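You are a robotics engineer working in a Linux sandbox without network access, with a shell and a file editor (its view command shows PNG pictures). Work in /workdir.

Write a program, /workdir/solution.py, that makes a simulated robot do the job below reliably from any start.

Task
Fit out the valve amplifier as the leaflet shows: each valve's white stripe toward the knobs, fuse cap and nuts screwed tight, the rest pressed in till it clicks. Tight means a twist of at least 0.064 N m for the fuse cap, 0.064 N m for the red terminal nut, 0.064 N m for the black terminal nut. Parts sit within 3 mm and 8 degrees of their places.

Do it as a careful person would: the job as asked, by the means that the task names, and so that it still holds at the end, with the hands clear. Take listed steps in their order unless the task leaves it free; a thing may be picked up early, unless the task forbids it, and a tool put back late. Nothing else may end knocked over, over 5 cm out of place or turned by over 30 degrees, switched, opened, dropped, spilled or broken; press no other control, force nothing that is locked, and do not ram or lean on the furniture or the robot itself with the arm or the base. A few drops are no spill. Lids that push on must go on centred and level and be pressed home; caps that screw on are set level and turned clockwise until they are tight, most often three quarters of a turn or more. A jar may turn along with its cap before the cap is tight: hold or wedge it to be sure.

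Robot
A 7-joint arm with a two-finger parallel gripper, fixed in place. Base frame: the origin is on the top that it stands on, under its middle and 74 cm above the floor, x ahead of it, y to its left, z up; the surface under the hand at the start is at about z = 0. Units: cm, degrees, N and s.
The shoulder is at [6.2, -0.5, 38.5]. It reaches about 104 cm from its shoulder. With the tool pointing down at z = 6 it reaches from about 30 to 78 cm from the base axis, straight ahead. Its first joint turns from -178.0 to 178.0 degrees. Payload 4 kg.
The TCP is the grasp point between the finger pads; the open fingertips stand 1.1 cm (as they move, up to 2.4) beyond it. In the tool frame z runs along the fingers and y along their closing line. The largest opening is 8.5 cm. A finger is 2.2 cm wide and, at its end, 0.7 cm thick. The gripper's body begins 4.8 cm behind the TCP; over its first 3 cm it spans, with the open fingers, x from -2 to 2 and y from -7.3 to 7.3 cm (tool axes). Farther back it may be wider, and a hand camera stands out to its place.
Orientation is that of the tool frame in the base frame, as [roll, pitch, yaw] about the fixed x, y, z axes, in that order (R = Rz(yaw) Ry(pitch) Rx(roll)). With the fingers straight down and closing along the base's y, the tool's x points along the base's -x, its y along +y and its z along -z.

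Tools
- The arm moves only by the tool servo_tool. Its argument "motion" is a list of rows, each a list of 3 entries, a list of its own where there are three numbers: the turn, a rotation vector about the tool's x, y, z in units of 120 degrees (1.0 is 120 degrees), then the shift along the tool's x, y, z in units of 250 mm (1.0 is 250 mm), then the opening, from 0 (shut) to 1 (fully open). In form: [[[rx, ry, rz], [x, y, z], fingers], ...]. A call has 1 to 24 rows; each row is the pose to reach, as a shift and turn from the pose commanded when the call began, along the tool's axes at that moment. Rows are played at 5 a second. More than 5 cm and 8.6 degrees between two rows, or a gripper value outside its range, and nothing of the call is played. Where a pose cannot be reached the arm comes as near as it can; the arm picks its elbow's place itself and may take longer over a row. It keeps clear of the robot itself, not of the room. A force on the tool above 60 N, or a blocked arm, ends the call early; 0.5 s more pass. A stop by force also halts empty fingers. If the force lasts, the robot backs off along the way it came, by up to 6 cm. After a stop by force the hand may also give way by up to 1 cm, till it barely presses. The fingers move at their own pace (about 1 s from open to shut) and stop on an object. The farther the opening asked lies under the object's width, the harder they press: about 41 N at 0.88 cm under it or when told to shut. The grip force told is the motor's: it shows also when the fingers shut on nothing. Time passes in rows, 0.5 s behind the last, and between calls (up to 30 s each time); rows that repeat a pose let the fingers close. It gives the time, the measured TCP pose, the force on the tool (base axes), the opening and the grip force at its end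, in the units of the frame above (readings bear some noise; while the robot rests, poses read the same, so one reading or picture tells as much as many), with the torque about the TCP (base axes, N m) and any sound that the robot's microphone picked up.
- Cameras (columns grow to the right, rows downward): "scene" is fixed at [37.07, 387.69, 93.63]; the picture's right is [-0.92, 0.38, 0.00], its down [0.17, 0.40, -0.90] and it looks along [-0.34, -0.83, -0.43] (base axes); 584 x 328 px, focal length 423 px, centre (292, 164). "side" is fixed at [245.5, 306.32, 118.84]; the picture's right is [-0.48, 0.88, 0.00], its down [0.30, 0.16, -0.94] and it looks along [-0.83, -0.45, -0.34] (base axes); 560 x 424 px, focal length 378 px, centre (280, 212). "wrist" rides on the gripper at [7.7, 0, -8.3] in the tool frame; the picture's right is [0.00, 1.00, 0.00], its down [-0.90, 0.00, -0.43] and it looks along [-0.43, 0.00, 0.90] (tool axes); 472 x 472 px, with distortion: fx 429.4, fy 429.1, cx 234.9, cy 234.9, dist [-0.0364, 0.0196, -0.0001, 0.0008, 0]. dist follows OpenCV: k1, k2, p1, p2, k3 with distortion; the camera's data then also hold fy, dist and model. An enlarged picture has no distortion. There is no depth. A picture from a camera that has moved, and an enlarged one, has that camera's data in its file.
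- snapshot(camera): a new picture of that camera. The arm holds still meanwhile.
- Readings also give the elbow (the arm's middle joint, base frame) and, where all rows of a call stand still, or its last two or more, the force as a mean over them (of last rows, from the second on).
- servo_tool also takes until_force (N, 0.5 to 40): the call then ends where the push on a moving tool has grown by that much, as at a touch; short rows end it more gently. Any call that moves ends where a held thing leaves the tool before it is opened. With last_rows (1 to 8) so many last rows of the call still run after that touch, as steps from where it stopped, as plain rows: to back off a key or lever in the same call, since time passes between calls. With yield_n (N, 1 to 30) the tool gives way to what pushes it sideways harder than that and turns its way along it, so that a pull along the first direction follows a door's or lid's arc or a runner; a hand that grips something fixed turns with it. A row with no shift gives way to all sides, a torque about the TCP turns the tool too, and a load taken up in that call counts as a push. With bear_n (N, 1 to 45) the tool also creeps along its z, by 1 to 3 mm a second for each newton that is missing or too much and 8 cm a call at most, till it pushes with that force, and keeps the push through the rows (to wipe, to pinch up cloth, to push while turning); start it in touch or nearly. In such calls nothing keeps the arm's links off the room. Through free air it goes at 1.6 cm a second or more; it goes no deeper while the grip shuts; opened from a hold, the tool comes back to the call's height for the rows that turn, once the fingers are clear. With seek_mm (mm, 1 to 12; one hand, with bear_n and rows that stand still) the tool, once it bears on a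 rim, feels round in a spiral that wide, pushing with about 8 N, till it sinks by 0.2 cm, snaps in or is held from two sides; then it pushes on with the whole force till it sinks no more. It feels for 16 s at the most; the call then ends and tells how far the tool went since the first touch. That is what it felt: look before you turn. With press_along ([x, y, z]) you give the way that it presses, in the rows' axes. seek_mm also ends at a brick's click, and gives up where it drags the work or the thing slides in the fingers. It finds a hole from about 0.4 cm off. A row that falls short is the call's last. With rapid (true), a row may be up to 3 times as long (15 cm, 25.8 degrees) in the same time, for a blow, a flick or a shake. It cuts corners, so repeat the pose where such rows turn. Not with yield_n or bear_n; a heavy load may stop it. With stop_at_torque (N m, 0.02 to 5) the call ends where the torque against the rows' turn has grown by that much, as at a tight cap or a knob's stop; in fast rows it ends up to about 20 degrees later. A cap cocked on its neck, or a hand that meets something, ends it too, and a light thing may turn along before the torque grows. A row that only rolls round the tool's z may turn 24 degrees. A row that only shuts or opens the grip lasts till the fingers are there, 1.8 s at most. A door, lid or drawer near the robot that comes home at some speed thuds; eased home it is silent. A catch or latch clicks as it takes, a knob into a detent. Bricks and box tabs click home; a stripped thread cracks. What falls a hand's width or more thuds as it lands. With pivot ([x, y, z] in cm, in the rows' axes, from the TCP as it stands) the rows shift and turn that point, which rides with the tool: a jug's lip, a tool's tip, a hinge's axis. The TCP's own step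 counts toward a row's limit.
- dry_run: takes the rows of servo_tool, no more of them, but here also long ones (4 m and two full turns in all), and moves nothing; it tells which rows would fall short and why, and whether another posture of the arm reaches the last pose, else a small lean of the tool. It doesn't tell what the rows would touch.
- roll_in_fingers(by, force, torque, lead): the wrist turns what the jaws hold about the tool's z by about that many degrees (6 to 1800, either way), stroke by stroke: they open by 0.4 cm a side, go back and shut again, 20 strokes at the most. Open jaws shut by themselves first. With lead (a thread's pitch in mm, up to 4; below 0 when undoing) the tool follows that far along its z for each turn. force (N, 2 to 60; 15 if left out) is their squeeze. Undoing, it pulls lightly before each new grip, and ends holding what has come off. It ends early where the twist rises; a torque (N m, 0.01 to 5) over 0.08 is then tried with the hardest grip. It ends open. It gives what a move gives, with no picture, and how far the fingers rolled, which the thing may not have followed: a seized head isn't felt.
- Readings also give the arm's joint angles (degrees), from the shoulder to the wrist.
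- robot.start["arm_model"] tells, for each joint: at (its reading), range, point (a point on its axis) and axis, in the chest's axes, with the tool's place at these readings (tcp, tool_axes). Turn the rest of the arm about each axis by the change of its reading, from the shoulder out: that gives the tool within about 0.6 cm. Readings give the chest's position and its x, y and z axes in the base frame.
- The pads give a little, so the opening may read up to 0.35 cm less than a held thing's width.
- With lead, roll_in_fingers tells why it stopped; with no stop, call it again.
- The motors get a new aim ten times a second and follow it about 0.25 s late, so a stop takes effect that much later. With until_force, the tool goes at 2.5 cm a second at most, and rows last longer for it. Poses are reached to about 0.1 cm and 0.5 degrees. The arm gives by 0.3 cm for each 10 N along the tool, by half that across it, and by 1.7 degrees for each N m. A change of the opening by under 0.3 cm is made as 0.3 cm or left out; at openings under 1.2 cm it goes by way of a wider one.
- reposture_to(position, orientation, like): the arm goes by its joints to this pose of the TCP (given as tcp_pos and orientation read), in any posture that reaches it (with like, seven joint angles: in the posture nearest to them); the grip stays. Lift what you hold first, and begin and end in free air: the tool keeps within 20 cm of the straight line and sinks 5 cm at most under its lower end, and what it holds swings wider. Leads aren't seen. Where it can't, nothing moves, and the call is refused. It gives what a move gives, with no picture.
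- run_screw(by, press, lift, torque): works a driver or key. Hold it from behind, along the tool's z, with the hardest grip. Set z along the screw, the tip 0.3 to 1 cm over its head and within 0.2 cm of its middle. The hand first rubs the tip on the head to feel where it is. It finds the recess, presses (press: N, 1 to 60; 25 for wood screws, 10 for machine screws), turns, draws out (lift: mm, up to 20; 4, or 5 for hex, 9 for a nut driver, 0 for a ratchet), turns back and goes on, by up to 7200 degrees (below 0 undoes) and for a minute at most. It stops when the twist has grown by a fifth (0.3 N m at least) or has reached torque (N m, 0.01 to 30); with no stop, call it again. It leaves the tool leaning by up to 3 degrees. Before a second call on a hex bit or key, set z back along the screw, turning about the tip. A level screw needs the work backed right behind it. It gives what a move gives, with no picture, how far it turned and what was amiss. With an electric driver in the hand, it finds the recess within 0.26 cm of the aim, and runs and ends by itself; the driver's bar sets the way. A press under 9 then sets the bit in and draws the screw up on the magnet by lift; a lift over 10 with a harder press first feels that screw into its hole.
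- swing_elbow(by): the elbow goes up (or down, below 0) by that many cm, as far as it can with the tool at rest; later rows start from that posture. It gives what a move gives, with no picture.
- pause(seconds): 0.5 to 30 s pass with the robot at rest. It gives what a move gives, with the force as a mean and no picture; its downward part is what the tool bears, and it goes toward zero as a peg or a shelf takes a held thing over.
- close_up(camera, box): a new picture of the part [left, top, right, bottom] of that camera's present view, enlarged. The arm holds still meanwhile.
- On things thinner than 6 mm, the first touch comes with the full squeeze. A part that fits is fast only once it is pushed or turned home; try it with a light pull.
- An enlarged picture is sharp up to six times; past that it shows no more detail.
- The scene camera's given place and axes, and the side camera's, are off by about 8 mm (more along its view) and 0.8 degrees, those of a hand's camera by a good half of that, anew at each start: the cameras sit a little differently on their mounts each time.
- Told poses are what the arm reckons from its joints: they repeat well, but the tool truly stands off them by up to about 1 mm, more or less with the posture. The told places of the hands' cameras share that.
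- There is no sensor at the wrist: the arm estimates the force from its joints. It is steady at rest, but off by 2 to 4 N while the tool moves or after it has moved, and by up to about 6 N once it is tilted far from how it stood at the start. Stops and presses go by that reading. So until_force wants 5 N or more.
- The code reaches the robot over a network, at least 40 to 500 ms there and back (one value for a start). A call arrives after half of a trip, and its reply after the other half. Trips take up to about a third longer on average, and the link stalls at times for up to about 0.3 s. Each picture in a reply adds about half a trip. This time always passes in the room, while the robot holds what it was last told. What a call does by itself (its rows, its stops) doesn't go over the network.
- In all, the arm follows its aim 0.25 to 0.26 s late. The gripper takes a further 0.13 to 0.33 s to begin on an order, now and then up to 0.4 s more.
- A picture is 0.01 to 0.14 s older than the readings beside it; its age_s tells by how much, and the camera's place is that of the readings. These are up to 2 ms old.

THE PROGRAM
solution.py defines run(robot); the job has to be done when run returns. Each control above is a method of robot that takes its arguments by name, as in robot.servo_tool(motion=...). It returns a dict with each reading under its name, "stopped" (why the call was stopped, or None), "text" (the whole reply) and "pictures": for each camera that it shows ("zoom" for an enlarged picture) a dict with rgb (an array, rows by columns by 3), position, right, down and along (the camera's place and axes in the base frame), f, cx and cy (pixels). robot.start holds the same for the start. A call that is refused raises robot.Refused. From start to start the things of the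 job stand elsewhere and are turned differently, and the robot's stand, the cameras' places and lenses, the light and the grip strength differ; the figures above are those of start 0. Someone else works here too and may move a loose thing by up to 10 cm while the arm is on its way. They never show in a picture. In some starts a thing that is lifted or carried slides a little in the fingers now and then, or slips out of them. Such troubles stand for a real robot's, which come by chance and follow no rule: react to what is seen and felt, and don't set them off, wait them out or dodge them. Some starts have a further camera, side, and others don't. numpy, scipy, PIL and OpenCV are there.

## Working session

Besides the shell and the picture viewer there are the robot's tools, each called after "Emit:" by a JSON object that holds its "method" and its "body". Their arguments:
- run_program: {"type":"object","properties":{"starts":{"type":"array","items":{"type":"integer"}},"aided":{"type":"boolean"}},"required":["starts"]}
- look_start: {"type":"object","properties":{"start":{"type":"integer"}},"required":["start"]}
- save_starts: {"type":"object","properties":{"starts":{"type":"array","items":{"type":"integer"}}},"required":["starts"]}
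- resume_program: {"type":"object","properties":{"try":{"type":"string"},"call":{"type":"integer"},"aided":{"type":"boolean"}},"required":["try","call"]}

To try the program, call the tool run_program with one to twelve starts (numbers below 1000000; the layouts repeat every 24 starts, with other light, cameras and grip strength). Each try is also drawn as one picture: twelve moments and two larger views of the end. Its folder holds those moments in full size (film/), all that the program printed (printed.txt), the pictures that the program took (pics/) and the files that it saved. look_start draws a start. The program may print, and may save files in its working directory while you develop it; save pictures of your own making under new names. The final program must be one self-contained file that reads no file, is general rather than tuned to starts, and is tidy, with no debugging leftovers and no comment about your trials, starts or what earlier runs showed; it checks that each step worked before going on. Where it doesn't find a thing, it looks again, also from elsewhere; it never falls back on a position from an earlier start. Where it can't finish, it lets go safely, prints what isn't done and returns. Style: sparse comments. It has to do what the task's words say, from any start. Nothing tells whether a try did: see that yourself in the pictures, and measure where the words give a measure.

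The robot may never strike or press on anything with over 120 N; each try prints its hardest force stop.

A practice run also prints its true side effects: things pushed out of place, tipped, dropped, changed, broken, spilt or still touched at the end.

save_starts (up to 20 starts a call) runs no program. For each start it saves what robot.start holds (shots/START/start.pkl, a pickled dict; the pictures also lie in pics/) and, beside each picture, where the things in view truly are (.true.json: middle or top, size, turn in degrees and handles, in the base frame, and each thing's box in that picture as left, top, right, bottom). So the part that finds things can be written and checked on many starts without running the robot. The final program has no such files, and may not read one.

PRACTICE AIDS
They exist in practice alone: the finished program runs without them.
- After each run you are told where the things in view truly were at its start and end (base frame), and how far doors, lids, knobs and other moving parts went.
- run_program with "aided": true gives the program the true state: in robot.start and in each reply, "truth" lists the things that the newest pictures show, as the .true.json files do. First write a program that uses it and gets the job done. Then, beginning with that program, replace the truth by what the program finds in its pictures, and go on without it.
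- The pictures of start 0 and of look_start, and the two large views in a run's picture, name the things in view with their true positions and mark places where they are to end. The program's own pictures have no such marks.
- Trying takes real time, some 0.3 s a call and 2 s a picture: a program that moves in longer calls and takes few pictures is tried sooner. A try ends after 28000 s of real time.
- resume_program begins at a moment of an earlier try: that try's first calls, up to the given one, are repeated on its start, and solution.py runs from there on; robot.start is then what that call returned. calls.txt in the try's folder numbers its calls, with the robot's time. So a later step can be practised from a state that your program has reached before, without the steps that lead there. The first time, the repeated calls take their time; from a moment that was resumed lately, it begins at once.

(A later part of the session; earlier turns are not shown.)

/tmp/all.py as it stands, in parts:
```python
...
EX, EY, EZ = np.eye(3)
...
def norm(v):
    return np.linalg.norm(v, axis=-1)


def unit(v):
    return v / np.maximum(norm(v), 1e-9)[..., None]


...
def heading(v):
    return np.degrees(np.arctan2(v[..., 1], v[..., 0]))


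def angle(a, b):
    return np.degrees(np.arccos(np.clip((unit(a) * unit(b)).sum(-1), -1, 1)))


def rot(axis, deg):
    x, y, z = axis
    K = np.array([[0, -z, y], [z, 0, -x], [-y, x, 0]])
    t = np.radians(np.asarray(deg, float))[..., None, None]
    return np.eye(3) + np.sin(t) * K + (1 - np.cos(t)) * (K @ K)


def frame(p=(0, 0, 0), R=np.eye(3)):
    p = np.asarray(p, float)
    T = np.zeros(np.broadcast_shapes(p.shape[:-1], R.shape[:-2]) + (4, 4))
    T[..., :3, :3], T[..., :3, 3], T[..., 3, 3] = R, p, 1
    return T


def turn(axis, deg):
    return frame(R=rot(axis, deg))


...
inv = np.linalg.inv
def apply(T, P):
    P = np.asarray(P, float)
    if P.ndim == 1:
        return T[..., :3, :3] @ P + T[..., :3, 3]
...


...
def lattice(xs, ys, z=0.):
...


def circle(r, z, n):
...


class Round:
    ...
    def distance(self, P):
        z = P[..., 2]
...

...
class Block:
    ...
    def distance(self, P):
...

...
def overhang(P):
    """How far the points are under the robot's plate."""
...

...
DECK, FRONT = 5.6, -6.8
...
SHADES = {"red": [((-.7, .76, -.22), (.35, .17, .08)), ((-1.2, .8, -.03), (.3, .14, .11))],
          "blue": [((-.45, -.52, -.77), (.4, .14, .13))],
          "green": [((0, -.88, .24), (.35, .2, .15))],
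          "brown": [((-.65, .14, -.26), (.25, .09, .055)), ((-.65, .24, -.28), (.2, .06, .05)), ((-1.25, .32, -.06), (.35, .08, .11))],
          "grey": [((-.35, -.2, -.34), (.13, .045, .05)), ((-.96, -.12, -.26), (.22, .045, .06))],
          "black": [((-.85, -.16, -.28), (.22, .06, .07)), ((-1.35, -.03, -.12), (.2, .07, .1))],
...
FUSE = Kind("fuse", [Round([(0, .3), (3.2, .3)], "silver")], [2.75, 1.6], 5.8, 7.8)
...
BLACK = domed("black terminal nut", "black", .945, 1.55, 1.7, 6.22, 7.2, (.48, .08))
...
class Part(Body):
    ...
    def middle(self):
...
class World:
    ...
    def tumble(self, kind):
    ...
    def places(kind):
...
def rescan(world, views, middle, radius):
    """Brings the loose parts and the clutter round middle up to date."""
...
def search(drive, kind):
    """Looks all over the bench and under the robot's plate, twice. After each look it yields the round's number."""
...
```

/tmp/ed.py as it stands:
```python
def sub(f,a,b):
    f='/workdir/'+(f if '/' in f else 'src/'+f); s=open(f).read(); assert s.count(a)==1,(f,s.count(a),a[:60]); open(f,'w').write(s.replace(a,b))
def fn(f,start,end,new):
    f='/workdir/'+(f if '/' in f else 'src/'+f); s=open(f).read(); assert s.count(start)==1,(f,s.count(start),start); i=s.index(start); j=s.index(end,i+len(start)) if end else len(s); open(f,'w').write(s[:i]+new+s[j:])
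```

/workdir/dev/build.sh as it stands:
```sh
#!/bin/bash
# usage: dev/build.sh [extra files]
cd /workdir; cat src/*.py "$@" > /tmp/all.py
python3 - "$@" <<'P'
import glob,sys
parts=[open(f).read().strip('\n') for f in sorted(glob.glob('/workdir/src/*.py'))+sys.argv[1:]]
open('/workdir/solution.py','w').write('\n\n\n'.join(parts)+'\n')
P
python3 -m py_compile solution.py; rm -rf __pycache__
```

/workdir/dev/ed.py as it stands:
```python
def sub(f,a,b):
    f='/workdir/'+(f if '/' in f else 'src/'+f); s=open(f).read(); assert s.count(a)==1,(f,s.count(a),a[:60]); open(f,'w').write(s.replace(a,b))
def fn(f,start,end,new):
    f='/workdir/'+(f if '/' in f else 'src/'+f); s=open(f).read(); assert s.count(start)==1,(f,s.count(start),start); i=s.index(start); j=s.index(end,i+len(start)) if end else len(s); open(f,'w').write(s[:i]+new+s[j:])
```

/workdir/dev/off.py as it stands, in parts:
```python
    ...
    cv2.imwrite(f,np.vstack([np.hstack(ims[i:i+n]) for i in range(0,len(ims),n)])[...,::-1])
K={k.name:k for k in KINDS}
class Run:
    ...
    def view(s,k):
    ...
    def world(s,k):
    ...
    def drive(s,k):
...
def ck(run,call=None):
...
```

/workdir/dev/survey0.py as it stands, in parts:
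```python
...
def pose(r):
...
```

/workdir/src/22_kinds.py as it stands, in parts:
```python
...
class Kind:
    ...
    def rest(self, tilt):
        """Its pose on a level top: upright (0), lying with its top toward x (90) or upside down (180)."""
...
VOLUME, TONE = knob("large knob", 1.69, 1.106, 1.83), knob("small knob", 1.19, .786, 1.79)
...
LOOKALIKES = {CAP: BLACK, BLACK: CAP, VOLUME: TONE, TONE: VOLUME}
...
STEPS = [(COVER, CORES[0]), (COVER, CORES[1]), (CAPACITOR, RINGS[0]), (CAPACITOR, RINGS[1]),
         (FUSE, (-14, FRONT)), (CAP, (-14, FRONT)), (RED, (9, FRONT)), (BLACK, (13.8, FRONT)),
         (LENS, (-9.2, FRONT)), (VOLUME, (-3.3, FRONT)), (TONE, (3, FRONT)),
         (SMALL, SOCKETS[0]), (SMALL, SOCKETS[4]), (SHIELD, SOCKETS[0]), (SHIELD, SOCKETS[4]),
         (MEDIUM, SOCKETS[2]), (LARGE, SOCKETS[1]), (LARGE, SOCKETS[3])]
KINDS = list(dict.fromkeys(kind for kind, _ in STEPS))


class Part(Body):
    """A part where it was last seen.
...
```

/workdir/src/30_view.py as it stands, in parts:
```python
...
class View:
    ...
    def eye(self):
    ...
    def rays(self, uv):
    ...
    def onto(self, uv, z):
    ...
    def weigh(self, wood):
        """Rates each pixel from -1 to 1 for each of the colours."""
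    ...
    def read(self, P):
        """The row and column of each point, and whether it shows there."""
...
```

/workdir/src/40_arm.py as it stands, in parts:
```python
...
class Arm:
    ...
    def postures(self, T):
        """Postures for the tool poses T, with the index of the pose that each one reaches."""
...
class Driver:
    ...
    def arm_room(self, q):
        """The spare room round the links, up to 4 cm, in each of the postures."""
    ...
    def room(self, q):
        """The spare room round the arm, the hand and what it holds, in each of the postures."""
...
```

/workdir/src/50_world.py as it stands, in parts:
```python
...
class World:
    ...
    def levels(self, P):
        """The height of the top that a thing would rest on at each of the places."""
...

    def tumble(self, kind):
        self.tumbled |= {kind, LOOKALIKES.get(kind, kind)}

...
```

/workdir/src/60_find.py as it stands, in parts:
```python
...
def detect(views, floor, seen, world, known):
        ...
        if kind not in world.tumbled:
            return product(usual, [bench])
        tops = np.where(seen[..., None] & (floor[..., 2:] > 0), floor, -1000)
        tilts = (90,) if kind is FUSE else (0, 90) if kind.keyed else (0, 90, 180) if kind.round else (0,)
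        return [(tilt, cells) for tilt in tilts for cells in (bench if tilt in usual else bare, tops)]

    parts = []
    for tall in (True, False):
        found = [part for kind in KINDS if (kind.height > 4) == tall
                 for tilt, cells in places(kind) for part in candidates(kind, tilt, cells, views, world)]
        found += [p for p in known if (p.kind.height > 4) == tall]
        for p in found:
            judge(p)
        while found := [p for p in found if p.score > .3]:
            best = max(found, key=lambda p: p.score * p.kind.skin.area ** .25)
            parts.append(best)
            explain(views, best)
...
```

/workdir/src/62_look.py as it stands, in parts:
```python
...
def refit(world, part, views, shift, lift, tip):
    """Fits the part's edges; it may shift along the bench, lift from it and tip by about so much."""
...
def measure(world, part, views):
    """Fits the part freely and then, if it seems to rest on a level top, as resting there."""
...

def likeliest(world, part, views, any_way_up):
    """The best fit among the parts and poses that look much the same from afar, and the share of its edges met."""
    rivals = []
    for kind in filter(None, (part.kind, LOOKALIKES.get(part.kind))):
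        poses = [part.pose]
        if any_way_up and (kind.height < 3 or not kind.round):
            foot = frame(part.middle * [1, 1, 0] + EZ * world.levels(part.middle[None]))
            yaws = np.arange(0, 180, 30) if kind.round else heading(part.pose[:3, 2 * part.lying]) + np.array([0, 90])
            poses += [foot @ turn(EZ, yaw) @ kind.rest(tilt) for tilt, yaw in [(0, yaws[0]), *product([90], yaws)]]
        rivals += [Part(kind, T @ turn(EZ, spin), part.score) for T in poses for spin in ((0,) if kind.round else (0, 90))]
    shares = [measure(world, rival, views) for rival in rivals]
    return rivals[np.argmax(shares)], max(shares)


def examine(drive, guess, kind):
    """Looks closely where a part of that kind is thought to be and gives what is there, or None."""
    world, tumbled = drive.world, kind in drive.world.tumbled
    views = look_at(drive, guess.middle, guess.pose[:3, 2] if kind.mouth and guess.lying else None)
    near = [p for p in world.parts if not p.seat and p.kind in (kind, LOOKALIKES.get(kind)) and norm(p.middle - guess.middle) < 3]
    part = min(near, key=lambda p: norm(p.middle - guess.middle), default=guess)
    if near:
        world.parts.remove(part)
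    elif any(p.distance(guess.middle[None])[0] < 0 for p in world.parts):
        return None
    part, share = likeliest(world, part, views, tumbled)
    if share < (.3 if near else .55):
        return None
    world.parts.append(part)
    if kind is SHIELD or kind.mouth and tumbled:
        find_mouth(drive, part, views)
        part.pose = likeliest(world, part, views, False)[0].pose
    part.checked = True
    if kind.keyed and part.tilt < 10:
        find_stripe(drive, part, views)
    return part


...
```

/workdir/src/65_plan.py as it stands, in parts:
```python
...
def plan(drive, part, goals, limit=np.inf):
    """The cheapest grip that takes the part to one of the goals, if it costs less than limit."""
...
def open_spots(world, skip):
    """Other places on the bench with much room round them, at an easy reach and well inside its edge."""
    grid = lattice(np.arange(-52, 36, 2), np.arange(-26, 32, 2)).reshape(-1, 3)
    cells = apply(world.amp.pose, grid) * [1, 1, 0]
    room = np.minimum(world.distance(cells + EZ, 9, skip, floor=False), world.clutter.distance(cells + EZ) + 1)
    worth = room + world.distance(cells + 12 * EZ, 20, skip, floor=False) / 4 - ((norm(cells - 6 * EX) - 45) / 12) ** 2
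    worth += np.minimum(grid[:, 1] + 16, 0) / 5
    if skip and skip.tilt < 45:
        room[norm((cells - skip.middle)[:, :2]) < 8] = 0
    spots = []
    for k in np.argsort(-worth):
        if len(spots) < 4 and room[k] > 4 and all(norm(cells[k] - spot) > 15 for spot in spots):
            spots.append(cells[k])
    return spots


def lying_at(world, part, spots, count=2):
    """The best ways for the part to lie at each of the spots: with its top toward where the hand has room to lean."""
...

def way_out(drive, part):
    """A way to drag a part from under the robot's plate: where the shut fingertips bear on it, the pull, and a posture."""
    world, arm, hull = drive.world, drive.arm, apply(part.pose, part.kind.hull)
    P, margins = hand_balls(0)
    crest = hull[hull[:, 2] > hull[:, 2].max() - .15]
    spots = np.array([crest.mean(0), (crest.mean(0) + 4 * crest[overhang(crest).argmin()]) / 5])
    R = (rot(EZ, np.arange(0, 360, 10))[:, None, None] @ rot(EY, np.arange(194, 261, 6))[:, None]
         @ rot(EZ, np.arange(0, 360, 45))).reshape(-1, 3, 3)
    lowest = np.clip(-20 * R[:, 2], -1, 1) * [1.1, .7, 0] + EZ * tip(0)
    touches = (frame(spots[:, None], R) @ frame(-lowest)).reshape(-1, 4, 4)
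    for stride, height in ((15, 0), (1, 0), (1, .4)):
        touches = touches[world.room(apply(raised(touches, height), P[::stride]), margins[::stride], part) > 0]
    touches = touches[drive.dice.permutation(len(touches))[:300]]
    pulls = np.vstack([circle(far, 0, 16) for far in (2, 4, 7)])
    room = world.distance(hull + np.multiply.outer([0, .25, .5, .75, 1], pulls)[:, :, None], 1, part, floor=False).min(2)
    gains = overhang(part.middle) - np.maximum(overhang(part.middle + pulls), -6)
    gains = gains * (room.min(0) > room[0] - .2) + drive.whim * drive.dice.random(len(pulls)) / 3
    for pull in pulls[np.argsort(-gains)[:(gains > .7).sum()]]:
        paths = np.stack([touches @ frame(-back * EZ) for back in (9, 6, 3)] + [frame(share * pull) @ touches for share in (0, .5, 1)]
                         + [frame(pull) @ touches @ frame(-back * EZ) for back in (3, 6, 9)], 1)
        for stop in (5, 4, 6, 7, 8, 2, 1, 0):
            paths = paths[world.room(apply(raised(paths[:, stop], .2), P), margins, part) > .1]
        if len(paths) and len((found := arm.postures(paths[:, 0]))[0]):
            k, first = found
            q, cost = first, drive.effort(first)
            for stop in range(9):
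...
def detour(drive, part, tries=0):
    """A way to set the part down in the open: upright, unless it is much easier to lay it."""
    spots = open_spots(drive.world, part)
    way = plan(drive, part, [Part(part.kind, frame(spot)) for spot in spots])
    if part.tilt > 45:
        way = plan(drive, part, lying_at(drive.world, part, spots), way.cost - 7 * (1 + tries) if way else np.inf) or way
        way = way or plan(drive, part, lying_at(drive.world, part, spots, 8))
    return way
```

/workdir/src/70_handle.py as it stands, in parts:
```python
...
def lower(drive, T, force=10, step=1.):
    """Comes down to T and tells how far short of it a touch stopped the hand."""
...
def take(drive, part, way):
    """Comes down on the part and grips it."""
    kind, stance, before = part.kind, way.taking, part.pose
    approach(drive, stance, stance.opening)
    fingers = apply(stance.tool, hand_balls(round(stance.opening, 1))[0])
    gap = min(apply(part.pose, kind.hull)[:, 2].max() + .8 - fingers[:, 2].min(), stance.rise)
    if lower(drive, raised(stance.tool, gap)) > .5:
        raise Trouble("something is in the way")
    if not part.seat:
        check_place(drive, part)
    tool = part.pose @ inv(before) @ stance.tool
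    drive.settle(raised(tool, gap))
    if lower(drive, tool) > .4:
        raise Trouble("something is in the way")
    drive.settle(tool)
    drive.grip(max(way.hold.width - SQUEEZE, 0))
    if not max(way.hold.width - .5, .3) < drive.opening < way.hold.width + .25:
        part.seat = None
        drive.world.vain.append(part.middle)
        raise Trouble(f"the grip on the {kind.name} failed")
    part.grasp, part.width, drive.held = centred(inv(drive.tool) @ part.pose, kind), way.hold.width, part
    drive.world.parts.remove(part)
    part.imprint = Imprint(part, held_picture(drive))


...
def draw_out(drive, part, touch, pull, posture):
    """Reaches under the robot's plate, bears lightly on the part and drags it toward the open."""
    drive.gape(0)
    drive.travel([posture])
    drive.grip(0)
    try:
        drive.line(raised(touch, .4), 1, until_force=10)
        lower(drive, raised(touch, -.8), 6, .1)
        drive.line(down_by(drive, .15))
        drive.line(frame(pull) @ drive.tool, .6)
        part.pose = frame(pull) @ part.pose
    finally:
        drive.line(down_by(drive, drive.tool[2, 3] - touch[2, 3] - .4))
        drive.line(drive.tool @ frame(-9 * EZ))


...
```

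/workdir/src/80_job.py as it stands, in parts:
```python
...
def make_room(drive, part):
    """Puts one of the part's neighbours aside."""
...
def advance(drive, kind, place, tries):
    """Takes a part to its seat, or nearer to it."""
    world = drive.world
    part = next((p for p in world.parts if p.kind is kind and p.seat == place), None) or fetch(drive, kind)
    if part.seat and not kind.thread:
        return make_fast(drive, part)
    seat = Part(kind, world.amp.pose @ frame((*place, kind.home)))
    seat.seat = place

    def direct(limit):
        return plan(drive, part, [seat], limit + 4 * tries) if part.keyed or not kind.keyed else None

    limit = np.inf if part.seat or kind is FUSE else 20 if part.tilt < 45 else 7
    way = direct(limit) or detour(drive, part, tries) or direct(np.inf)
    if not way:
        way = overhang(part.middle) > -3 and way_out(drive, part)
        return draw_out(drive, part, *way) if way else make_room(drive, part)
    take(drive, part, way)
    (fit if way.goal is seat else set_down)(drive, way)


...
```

```bash
cd /workdir; export OMP_NUM_THREADS=1 OPENBLAS_NUM_THREADS=1; python3 - <<'P'
exec(open('/workdir/dev/ed.py').read())
fn('30_view.py','    def weigh(self, wood):','        rival = ','''    def weigh(self, wood):
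        """Rates each pixel from -1 to 1 for each of the colours. On the bench, the wood nearby tells how much light falls there."""
        h, w = self.depth.shape
        height = self.eye[2] + self.depth * unit(self.rays(lattice(np.arange(w), np.arange(h))[..., :2]))[..., 2]
        on_deck, raised_up = np.abs(height - DECK) < .15, (height > DECK - .15) & (height < 12)
        shades = self.shades() - wood
        plain = np.float32((norm(shades[..., 1:] / [.07, .1]) < 1) & ~raised_up)
        small = cv2.resize(np.dstack([plain * shades[..., 0], plain + 1e-4]), None, fx=.125, fy=.125, interpolation=cv2.INTER_AREA)
        small = cv2.GaussianBlur(small, (0, 0), 3 * self.f / self.eye[2] / 8)
        shades[..., 0] -= cv2.resize(small[..., 0] / small[..., 1], (w, h)) * ~raised_up
        far = np.stack([np.min([(((shades - mean) / spread) ** 2).sum(-1) for mean, spread in np.float32(lights)], 0)
                        for lights in SHADES.values()], -1)
''')
P
sed -i 's/raised_up/aloft/g' src/30_view.py
cat > dev/tdeck2.py <<'P'
exec(open('/workdir/dev/off.py').read())
import re
for run in sorted(glob.glob('/workdir/runs/043_*')+glob.glob('/workdir/runs/042_*')):
    r=Run(run.split('/')[-1])
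    for l in open(run+'/log.txt'):
        m=re.search(r'p(\d+)\] DROP (\D+) \[',l)
        if m:
            k=int(m[1]); kind=K[m[2]]; ts=[t for t in r.shots[k]['truth'] if t['name']==kind.name and t['centre'][2]>6]
            if not ts: continue
            w=r.world(k); w.tumble(kind); before=list(w.parts); v=r.view(k); t0=time.time(); rescan(w,[v],v.onto(v.middle,0),16)
            print(run[-3:],k,kind.name[:9].ljust(9),[t['tilt'] for t in ts],[(p.kind.name[:8],round(min(norm(p.middle-t['centre']) for t in ts),1),round(p.tilt),round(float(p.score),2)) for p in w.parts if p not in before and p.middle[2]>5.6],'%.0fs'%(time.time()-t0))
P
python3 dev/tdeck2.py | sed 's/np.float64//g'; cat dev/tdet.py
```

```text
151 66 red termi [90] [('red term', (0.2), 180, 0.78)] 1s
153 71 fuse cap  [0] [('fuse cap', (0.1), 180, 0.78)] 1s
154 151 capacitor [0] [] 1s
154 181 black ter [0] [('black te', (0.1), 180, 0.76)] 0s
155 61 lamp lens [0] [('lamp len', (0.1), 180, 0.8)] 0s
156 84 fuse cap  [0] [('fuse cap', (0.2), 180, 0.77)] 1s
157 30 black ter [90] [('black te', (0.1), 180, 0.78)] 1s
157 160 capacitor [90] [('capacito', (0.2), 90, 0.8)] 1s
157 178 red termi [180] [('red term', (0.1), 0, 0.71)] 0s
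158 30 red termi [0] [('red term', (0.0), 180, 0.8)] 1s
158 47 capacitor [1] [('capacito', (1.0), 0, 0.42)] 0s
158 56 large kno [4] [('large kn', (0.2), 0, 0.83)] 1s
158 68 small kno [90] [('small kn', (0.3), 180, 0.73)] 1s
158 91 lamp lens [90] [('lamp len', (0.2), 90, 0.73)] 0s
158 113 fuse cap  [90] [('fuse cap', (0.6), 180, 0.69)] 1s
158 137 black ter [0] [('black te', (0.2), 180, 0.78)] 1s
158 157 small val [92] [('small va', (0.2), 91, 0.78)] 1s
159 35 capacitor [94] [('capacito', (0.2), 90, 0.71)] 0s
159 60 small val [0] [('small va', (0.2), 0, 0.52)] 0s
159 74 red termi [0] [('red term', (0.2), 180, 0.79)] 0s
159 86 fuse cap  [0] [('fuse cap', (0.1), 180, 0.75)] 1s
159 116 small kno [180] [('small kn', (0.2), 180, 0.74)] 1s
159 133 lamp lens [90] [('lamp len', (0.1), 180, 0.82)] 0s
159 155 black ter [0] [('black te', (0.2), 180, 0.76)] 1s
159 167 large kno [40] [('large kn', (1.0), 0, 0.68)] 1s
160 30 black ter [90] [('black te', (0.1), 90, 0.76), ('black te', (3.6), 180, 0.31)] 1s
160 53 fuse cap  [0] [('fuse cap', (0.1), 180, 0.78)] 1s
160 72 small val [92] [('small va', (0.2), 91, 0.64)] 0s
160 98 capacitor [90] [('capacito', (0.2), 90, 0.8)] 0s
160 110 red termi [0] [('red term', (0.2), 180, 0.8)] 0s
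160 122 small kno [90] [('small kn', (0.3), 180, 0.78)] 0s
160 159 large kno [0] [] 1s
161 30 small kno [0] [] 1s
161 60 capacitor [0] [] 1s
161 90 red termi [90] [('red term', (0.1), 180, 0.78)] 1s
161 109 small val [0] [('small va', (0.3), 0, 0.51)] 1s
161 124 lamp lens [90] [('lamp len', (0.2), 180, 0.79)] 1s
161 141 black ter [180] [('black te', (0.1), 180, 0.66)] 1s
161 158 fuse cap  [0] [('fuse cap', (0.0), 0, 0.76)] 1s
161 212 large kno [0] [] 1s
exec(open('/workdir/dev/off.py').read())
TP=pickle.load(open('/workdir/dev/truepose.pkl','rb'))
if os.environ.get('OLD'):
    for k in SHADES: SHADES[k]=SHADES[k][:1]
for r in sys.argv[1:]:
    R=Run(r); n=int(r.split('start')[1])%24; w=R.world(0); w.parts=[]; w.holder=None
    N=next(i for i,s in enumerate(R.shots) if s['parts']); V=[R.view(k) for k in [0,1,2,*range(8,N)]]
    rate(w,V); find_holder(w,V); rescan(w,V,np.zeros(3),200); parts=[p for p in w.parts if p.kind is not FUSE]; o=[]; lo=[]
    for a,T in TP[n]:
        t=Part(K[a],T)
        if a=='fuse': continue
        c=[p for p in parts if p.kind is t.kind and norm(p.middle-t.middle)<1.2 and abs(min(p.tilt,180-p.tilt)-min(t.tilt,180-t.tilt))<15]
        if c: parts.remove(c[0]); lo.append((round(float(c[0].score),2),a[:9]))
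        else: o.append(('MISS',a,t.middle.round().tolist()))
    print(r[4:],sorted(lo)[:1],o,[(p.kind.name,apply(inv(w.amp.pose),p.middle).round().tolist(),round(p.tilt),round(float(p.score),2)) for p in parts],flush=True)
```

```bash
cd /workdir; export OMP_NUM_THREADS=1 OPENBLAS_NUM_THREADS=1; python3 - <<'P'
exec(open('/workdir/dev/ed.py').read())
# kinds that are all fitted can't be loose
sub('50_world.py','''    def tumble(self, kind):''','''    def loose_kinds(self):
        return Counter(kind for kind, _ in STEPS) - Counter(p.kind for p in self.parts if p.seat)

    def tumble(self, kind):''')
sub('60_find.py','''for kind in KINDS if (kind.height > 4) == tall''','''for kind in world.loose_kinds() if (kind.height > 4) == tall''')
sub('22_kinds.py','''KINDS = list(dict.fromkeys(kind for kind, _ in STEPS))
''','')
fn('62_look.py','def likeliest(','def examine(','''def likeliest(world, part, views, any_way_up):
    """The best fit among the parts and poses that look much the same from afar, and the share of its edges met."""
    foot = frame(part.middle * [1, 1, 0] + EZ * world.levels(part.middle[None]))
    kinds = [part.kind] + [kind for kind in world.loose_kinds() if kind is LOOKALIKES.get(part.kind)]
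    rivals = []
    for kind in kinds:
        poses = [part.pose]
        if any_way_up and (kind.height < 3 or not kind.round):
            yaws = np.arange(0, 180, 30) if kind.round else heading(part.pose[:3, 2 * part.lying]) + np.array([0, 90])
            poses += [foot @ turn(EZ, yaw) @ kind.rest(tilt) for tilt, yaw in [(0, yaws[0]), *product([90], yaws)]]
        rivals += [Part(kind, T @ turn(EZ, spin), part.score) for T in poses for spin in ((0,) if kind.round else (0, 90))]
    shares = [measure(world, rival, views) for rival in rivals]
    if any_way_up and max(shares) < .7 and part.kind.round and not part.kind.keyed:
        # It may lean on something.
        middles = {tuple(p.middle) for p in (part, rivals[np.argmax(shares)])}
        for kind, middle, tilt, yaw in product(kinds, middles, (20, 45, 70), range(0, 360, 40)):
            rivals.append(Part(kind, frame(middle, rot(EZ, yaw) @ rot(EY, tilt)) @ frame(-EZ * kind.height / 2), part.score))
            shares.append(refit(world, rivals[-1], views, .7, .7, 15) - .1)
    return rivals[np.argmax(shares)], max(shares)


''')
P
grep -n KINDS src/*.py dev/dbg.py dev/off.py | cut -c1-120
sed -i 's/^K={k.name:k for k in KINDS}/KINDS=list(dict.fromkeys(k for k,_ in STEPS)); K={k.name:k for k in KINDS}/' dev/off.py
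sed -i '1a KINDS=list(dict.fromkeys(k for k,_ in STEPS))' dev/dbg.py
grep -h "EXAMINE" -B3 runs/040_*/log.txt runs/043_*/log.txt | grep "refit" | grep -E " 0\.15 share" | awk '{for(i=1;i<=NF;i++) if($i=="share") print $5,$6,int($(i+1)*10)/10}' | sort | uniq -c | awk '{a[$2" "$3]=a[$2" "$3]" "$4":"$1} END{for(k in a) print k,a[k]}'
python3 - <<'P'
exec(open('/workdir/dev/off.py').read())
r=Run('043_start159')
for k in (186,190):
    w=r.world(k); w.tumble(VOLUME); V=[r.view(k),r.view(k+1)]; P=np.array([34,-10.4,7.3]); w.parts=[p for p in w.parts if norm(p.middle-P)>3]; rescan(w,V,P,5)
    p=min(w.parts,key=lambda p:norm(p.middle-P)); w.parts.remove(p); t0=time.time(); q,s=likeliest(w,p,V,True); print(p.kind.name,p.middle,q.kind.name,q.middle,q.tilt,s,time.time()-t0)
P
```

```text
dev/dbg.py:76:    def persistent_load(s,p): return [k for k in KINDS if k.name==p[1]][0] if p[0]=='K' else _S['R'] if p[
dev/off.py:18:K={k.name:k for k in KINDS}
valve shield  0.3:1 0.4:1 0.6:1 0.7:3 0.8:10 0.9:15
small valve  0.1:1 0.3:1 0.5:1 0.6:2 0.7:9 0.8:14
large knob  0.1:1 0.2:1 0.3:1 0.4:1 0.7:2 0.8:5 0.9:10
transformer cover  0:2 0.1:1 0.3:7 0.4:2 0.5:2 0.6:5 0.7:9 0.8:7 0.9:2
black terminal  0:1 0.4:1 0.5:2 0.6:1 0.7:2 0.8:27 0.9:12 1:1
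lamp lens  0.5:1 0.7:7 0.8:4 0.9:8
fuse 0.15  0.8:4 0.9:6
large valve  0.2:1 0.5:1 0.7:7 0.8:7 0.9:1
capacitor 0.15  0:1 0.5:2 0.6:12 0.7:41 0.8:7 0.9:1
fuse cap  0:18 0.1:4 0.3:4 0.4:5 0.8:2 0.9:14 1:3
small knob  0:2 0.1:6 0.2:10 0.6:1 0.7:1 0.8:2 0.9:15 1:1
red terminal  0.6:1 0.7:2 0.8:3 0.9:21 1:2
medium valve  0.6:1 0.7:4 0.8:4
large knob [ 33.54 -10.69   7.33] large knob [ 34.08 -10.43   7.38] 38.94155620064509 0.8578544061302682 2.1836562156677246
large knob [ 33.78 -10.3    7.33] large knob [ 33.9  -10.17   7.25] 89.99976420472142 0.7592592592592593 0.46135687828063965
```

```bash
cd /workdir; export OMP_NUM_THREADS=1 OPENBLAS_NUM_THREADS=1; python3 - <<'P'
exec(open('/workdir/dev/ed.py').read())
sub('65_plan.py','''        way = way or plan(drive, part, lying_at(drive.world, part, spots, 8))
''','''        way = way or plan(drive, part, lying_at(drive.world, part, spots, 8))
    if part.tilt > 135 and not way:
        way = plan(drive, part, [Part(part.kind, frame(spot) @ part.kind.rest(180)) for spot in spots])
''')
sub('65_plan.py','''    if skip and skip.tilt < 45:''','''    if skip and not skip.lying:''')
sub('65_plan.py','''def way_out(drive, part):
    """A way to drag a part from under the robot's plate: where the shut fingertips bear on it, the pull, and a posture."""
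''','''def openness(world, part, places):
    """Grows with the room that the hand would have round the part at each of the places."""
    probe = np.vstack([circle(r, z, 12) for r, z in ((part.kind.radius + .8, 0), (part.kind.radius + 1.6, 0), (4, 3), (6, 7))])
    return 12 * world.distance(places[:, None] + probe, .5, part, floor=False).clip(0).mean(1) - overhang(places).clip(-6)


def way_out(drive, part):
    """A way to drag a part out of a tight place: where the shut fingertips bear on it, the pull, and a posture."""
''')
sub('65_plan.py','''np.arange(194, 261, 6)''','''np.arange(188, 261, 6)''')
sub('65_plan.py','''    gains = overhang(part.middle) - np.maximum(overhang(part.middle + pulls), -6)
    gains = gains * (room.min(0) > room[0] - .2) + drive.whim * drive.dice.random(len(pulls)) / 3
    for pull in pulls[np.argsort(-gains)[:(gains > .7).sum()]]:''','''    gains = openness(world, part, part.middle + pulls) - openness(world, part, part.middle[None])
    gains += drive.whim * drive.dice.random(len(pulls)) / 8
    gains *= (room.min(0) > np.minimum(room[0], .3) - .2) & (world.levels(part.middle + pulls) > part.bottom - 2)
    for pull in pulls[np.argsort(-gains)[:(gains > .3).sum()]]:''')
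sub('70_handle.py','''"""Reaches under the robot's plate, bears lightly on the part and drags it toward the open."""''','''"""Bears lightly on the part and drags it toward the open."""''')
sub('80_job.py','''    limit = np.inf if part.seat or kind is FUSE else 20 if part.tilt < 45 else 7
    way = direct(limit) or detour(drive, part, tries) or direct(np.inf)
    if not way:
        way = overhang(part.middle) > -3 and way_out(drive, part)
        return draw_out(drive, part, *way) if way else make_room(drive, part)
''','''    limit = np.inf if part.seat or kind is FUSE else 20 if part.tilt < 10 else 7
    way = direct(limit) or detour(drive, part, tries) or direct(np.inf)
    awkward = not way or sum(norm(part.middle - place) < 2 for place in world.vain) > 1
    if awkward and (part.lying or kind.height < 3 or not kind.round) and not part.seat and (out := way_out(drive, part)):
        world.vain = []
        return draw_out(drive, part, *out)
    if not way:
        return make_room(drive, part)
''')
sub('70_handle.py','''    if lower(drive, tool) > .4:
        raise''','''    if lower(drive, tool) > .4:
        drive.world.vain.append(part.middle)
        raise''')
P
cat > dev/tstuck.py <<'P'
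exec(open('/workdir/dev/off.py').read())
for run,call,name in (('043_start157',655,'black terminal nut'),('043_start157',655,'red terminal nut'),('043_start162',228,'black terminal nut')):
    d=ck(run,call); w=d.world; p=max((p for p in w.parts if p.kind.name==name),key=lambda p:p.checked); t0=time.time()
    way=detour(d,p); t1=time.time(); out=way_out(d,p)
    print(run,name,apply(inv(w.amp.pose),p.middle),round(p.tilt),way and (round(way.cost,1),round(way.goal.tilt),way.hold.tool[:3,3]),'%.0fs'%(t1-t0),out and (round(angle(out[0][:3,2],-EZ)),out[1]@w.amp.pose[:3,:3]),'%.0fs'%(time.time()-t1))
    if out:
        p.pose=frame(out[1])@p.pose; way=detour(d,p); print('   then',way and (round(way.cost,1),round(way.goal.tilt),way.hold.tool[:3,3]))
P
python3 dev/tstuck.py; cat dev/tout.py
```

```text
043_start157 black terminal nut [0.61 2.27 6.5 ] 90 (np.float64(15.5), 90, array([-2.59,  0.  ,  0.73])) 8s (20, array([ 0.01,  7.  , -0.  ])) 5s
   then (np.float64(3.5), 90, array([2.29, 0.  , 0.73]))
043_start157 red terminal nut [ 2.03 -2.51  6.38] 180 (np.float64(6.8), 180, array([-0.63,  0.  , -1.35])) 13s (26, array([-0.01, -4.  ,  0.  ])) 6s
   then (np.float64(12.5), 90, array([-1.94,  0.  , -0.89]))
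043_start162 black terminal nut [ -6.27 -12.87   0.82] 180 None 4s None 1s
exec(open('/workdir/dev/off.py').read())
for run,c,cases in (('040_start131',465,[(CAPACITOR,8,-11.9,90,a) for a in (0,45,90,135)]+[(RED,8.5,-9,0,0),(LENS,9,12,0,0),(FUSE,9,-10,90,40),(SMALL,10,-9.5,90,50)]),('040_start132',999,[(RED,8.6,-8.6,0,0),(RED,8.6,-8.6,90,45),(RED,8.6,-8.6,180,0),(CAP,9,9,0,0),(TONE,-6,-11,0,0),(BLACK,3,-12,0,0),(LARGE,10,-10,90,45)])):
    d=ck(run,c); w=d.world; w.parts=[p for p in w.parts if overhang(p.middle)<-2]
    for kind,x,y,tilt,yaw in cases:
        p=Part(kind,frame((x,y,0))@turn(EZ,yaw)@kind.rest(tilt)); w.parts.append(p); t=time.time(); a=None; t1=time.time(); way=way_out(d,p)
        print(kind.name,x,y,tilt,yaw,'gap %.1f'%STAND.distance(apply(p.pose,kind.hull)).min(),a and round(a.cost),'%.0fs'%(t1-t),way and (round(angle(way[0][:3,2],-EZ)),round(heading(-way[0][:3,2])),round(way[0][2,0],1),way[1].round(1),way[2].round()),'%.0fs'%(time.time()-t1),flush=True); w.parts.remove(p)
```

```bash
cd /workdir; export OMP_NUM_THREADS=1 OPENBLAS_NUM_THREADS=1; python3 - <<'P'
exec(open('/workdir/dev/off.py').read())
for call in (228,272):
    d=ck('043_start162',call); w=d.world; part=max((p for p in w.parts if p.kind is BLACK),key=lambda p:p.checked)
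    pulls = np.vstack([circle(far, 0, 16) for far in (2, 4, 7)]); hull=apply(part.pose,part.kind.hull)
    room = w.distance(hull + np.multiply.outer([0, .25, .5, .75, 1], pulls)[:, :, None], 1, part, floor=False).min(2)
    print(part.middle,(openness(w,part,part.middle+pulls)-openness(w,part,part.middle[None])).reshape(3,16).round(1)); print(room.min(0).reshape(3,16).round(1))
    print([(p.kind.name,p.middle.round()) for p in w.parts if norm(p.middle-part.middle)<14])
    T=frame(part.middle+EZ*3.2,(rot(EZ,np.arange(0,360,30))[:,None,None]@rot(EY,np.arange(180,240,10))[:,None]@rot(EZ,np.arange(0,360,45))).reshape(-1,3,3)); k,q=d.arm.postures(T); ok=np.zeros(len(T)); ok[k[d.arm_room(q)>0]]=1; print(ok.reshape(12,6,8).sum(2).T)
P
```

```text
[18.12 20.28  0.82] [[-1.3 -1.2 -0.9 -0.4  0.  -0.8 -1.2 -1.6 -1.7 -1.6 -1.3 -0.9 -0.  -0.4 -0.9 -1.2]
 [-2.5 -2.3 -2.1 -1.   0.1 -1.1 -2.5 -3.5 -3.8 -3.7 -2.8 -1.4 -0.  -1.  -1.9 -2.3]
 [-3.9 -3.8 -3.3 -1.7  0.  -0.9 -2.6 -5.  -7.  -6.5 -5.  -2.6 -0.  -1.7 -3.3 -3.8]]
[[-0.1  0.1  0.5  1.   1.   1.   1.   1.   1.   1.   1.   1.   1.   1.   0.5  0.1]
 [-1.7 -1.7 -0.9  0.4  1.   1.   1.   1.   1.   1.   1.   1.   1.   0.4 -0.9 -1.7]
 [-1.7 -1.7 -1.7 -0.8  1.   1.   1.   1.   1.   1.   1.   1.   1.  -0.8 -1.7 -1.7]]
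[('black terminal nut', array([18., 20.,  1.]))]
[[0. 0. 0. 0. 0. 0. 0. 0. 0. 0. 0. 0.]
 [8. 8. 8. 8. 8. 0. 0. 0. 0. 0. 0. 5.]
 [8. 8. 8. 8. 8. 8. 0. 0. 0. 0. 0. 8.]
 [8. 8. 8. 8. 8. 8. 0. 0. 0. 0. 0. 8.]
 [8. 8. 8. 8. 8. 8. 0. 0. 0. 0. 0. 8.]
 [8. 8. 8. 8. 8. 8. 0. 0. 0. 0. 8. 8.]]
[18.14 20.28  0.83] [[-1.3 -1.2 -0.9 -0.4  0.  -0.8 -1.2 -1.6 -1.7 -1.6 -1.3 -0.9 -0.  -0.4 -0.9 -1.2]
 [-2.5 -2.3 -2.1 -1.   0.1 -1.1 -2.5 -3.5 -3.8 -3.6 -2.8 -1.4 -0.  -1.  -2.  -2.3]
 [-3.9 -3.8 -3.3 -1.8  0.  -0.9 -2.6 -5.  -7.  -6.5 -5.  -2.6 -0.  -1.8 -3.3 -3.8]]
[[-0.1  0.1  0.5  1.   1.   1.   1.   1.   1.   1.   1.   1.   1.   1.   0.5  0.1]
 [-1.7 -1.7 -0.9  0.4  1.   1.   1.   1.   1.   1.   1.   1.   1.   0.4 -0.9 -1.7]
 [-1.7 -1.7 -1.7 -0.8  1.   1.   1.   1.   1.   1.   1.   1.   1.  -0.8 -1.7 -1.7]]
[('black terminal nut', array([18., 20.,  1.]))]
[[0. 0. 0. 0. 0. 0. 0. 0. 0. 0. 0. 0.]
 [8. 8. 8. 8. 8. 0. 0. 0. 0. 0. 0. 7.]
 [8. 8. 8. 8. 8. 8. 0. 0. 0. 0. 0. 8.]
 [8. 8. 8. 8. 8. 8. 0. 0. 0. 0. 0. 8.]
 [8. 8. 8. 8. 8. 8. 0. 0. 0. 0. 2. 8.]
 [8. 8. 8. 8. 8. 8. 0. 0. 0. 0. 8. 8.]]
```

```bash
cd /workdir; export OMP_NUM_THREADS=1 OPENBLAS_NUM_THREADS=1; python3 - <<'P'
exec(open('/workdir/dev/ed.py').read())
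sub('65_plan.py','''    """Grows with the room that the hand would have round the part at each of the places."""''','''    """Grows with the room that the hand and the arm would have for the part at each of the places."""''')
sub('65_plan.py','''    return 12 * world.distance(places[:, None] + probe, .5, part, floor=False).clip(0).mean(1) - overhang(places).clip(-6)
''','''    room = world.distance(places[:, None] + probe, .5, part, floor=False).clip(0).mean(1)
    return 12 * room - overhang(places).clip(-6) + .3 * norm((places - 6 * EX)[:, :2]).clip(0, 32)
''')
P
python3 dev/tstuck.py | tail -2; python3 dev/tout.py | cut -c1-110
```

```text
043_start162 black terminal nut [ -6.27 -12.87   0.82] 180 None 4s (32, array([-7., -0., -0.])) 2s
   then (np.float64(12.3), 90, array([ 1.47,  0.  , -1.21]))
capacitor 8 -11.9 90 0 gap 0.1 None 0s None 0s
capacitor 8 -11.9 90 45 gap 1.1 None 0s None 0s
capacitor 8 -11.9 90 90 gap -0.4 None 0s None 0s
capacitor 8 -11.9 90 135 gap -0.2 None 0s None 0s
red terminal nut 8.5 -9 0 0 gap 0.2 None 0s None 0s
lamp lens 9 12 0 0 gap 2.9 None 0s None 0s
fuse 9 -10 90 40 gap 2.0 None 0s (56, 0, np.float64(0.8), array([ 2.7, -6.5,  0. ]), array([  24.,   83.,   56
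small valve 10 -9.5 90 50 gap 1.1 None 0s (50, -10, np.float64(-0.0), array([ 6.5, -2.7,  0. ]), array([  5., 
red terminal nut 8.6 -8.6 0 0 gap 0.0 None 0s None 0s
red terminal nut 8.6 -8.6 90 45 gap 0.0 None 0s None 0s
red terminal nut 8.6 -8.6 180 0 gap 0.0 None 0s None 0s
fuse cap 9 9 0 0 gap 0.5 None 0s (74, 0, np.float64(1.0), array([6.5, 2.7, 0. ]), array([  30.,   83.,   27., 
small knob -6 -11 0 0 gap 0.1 None 0s None 1s
black terminal nut 3 -12 0 0 gap 0.3 None 0s (62, -60, np.float64(0.9), array([-0., -7.,  0.]), array([ -37., 
large valve 10 -10 90 45 gap 1.3 None 0s (56, 30, np.float64(0.6), array([4.9, 4.9, 0. ]), array([  17.,   59.
```

```bash
cd /workdir; dev/build.sh dev/dbg.py; rm -rf src_044; cp -r src src_044
```

```text
(no output)
```

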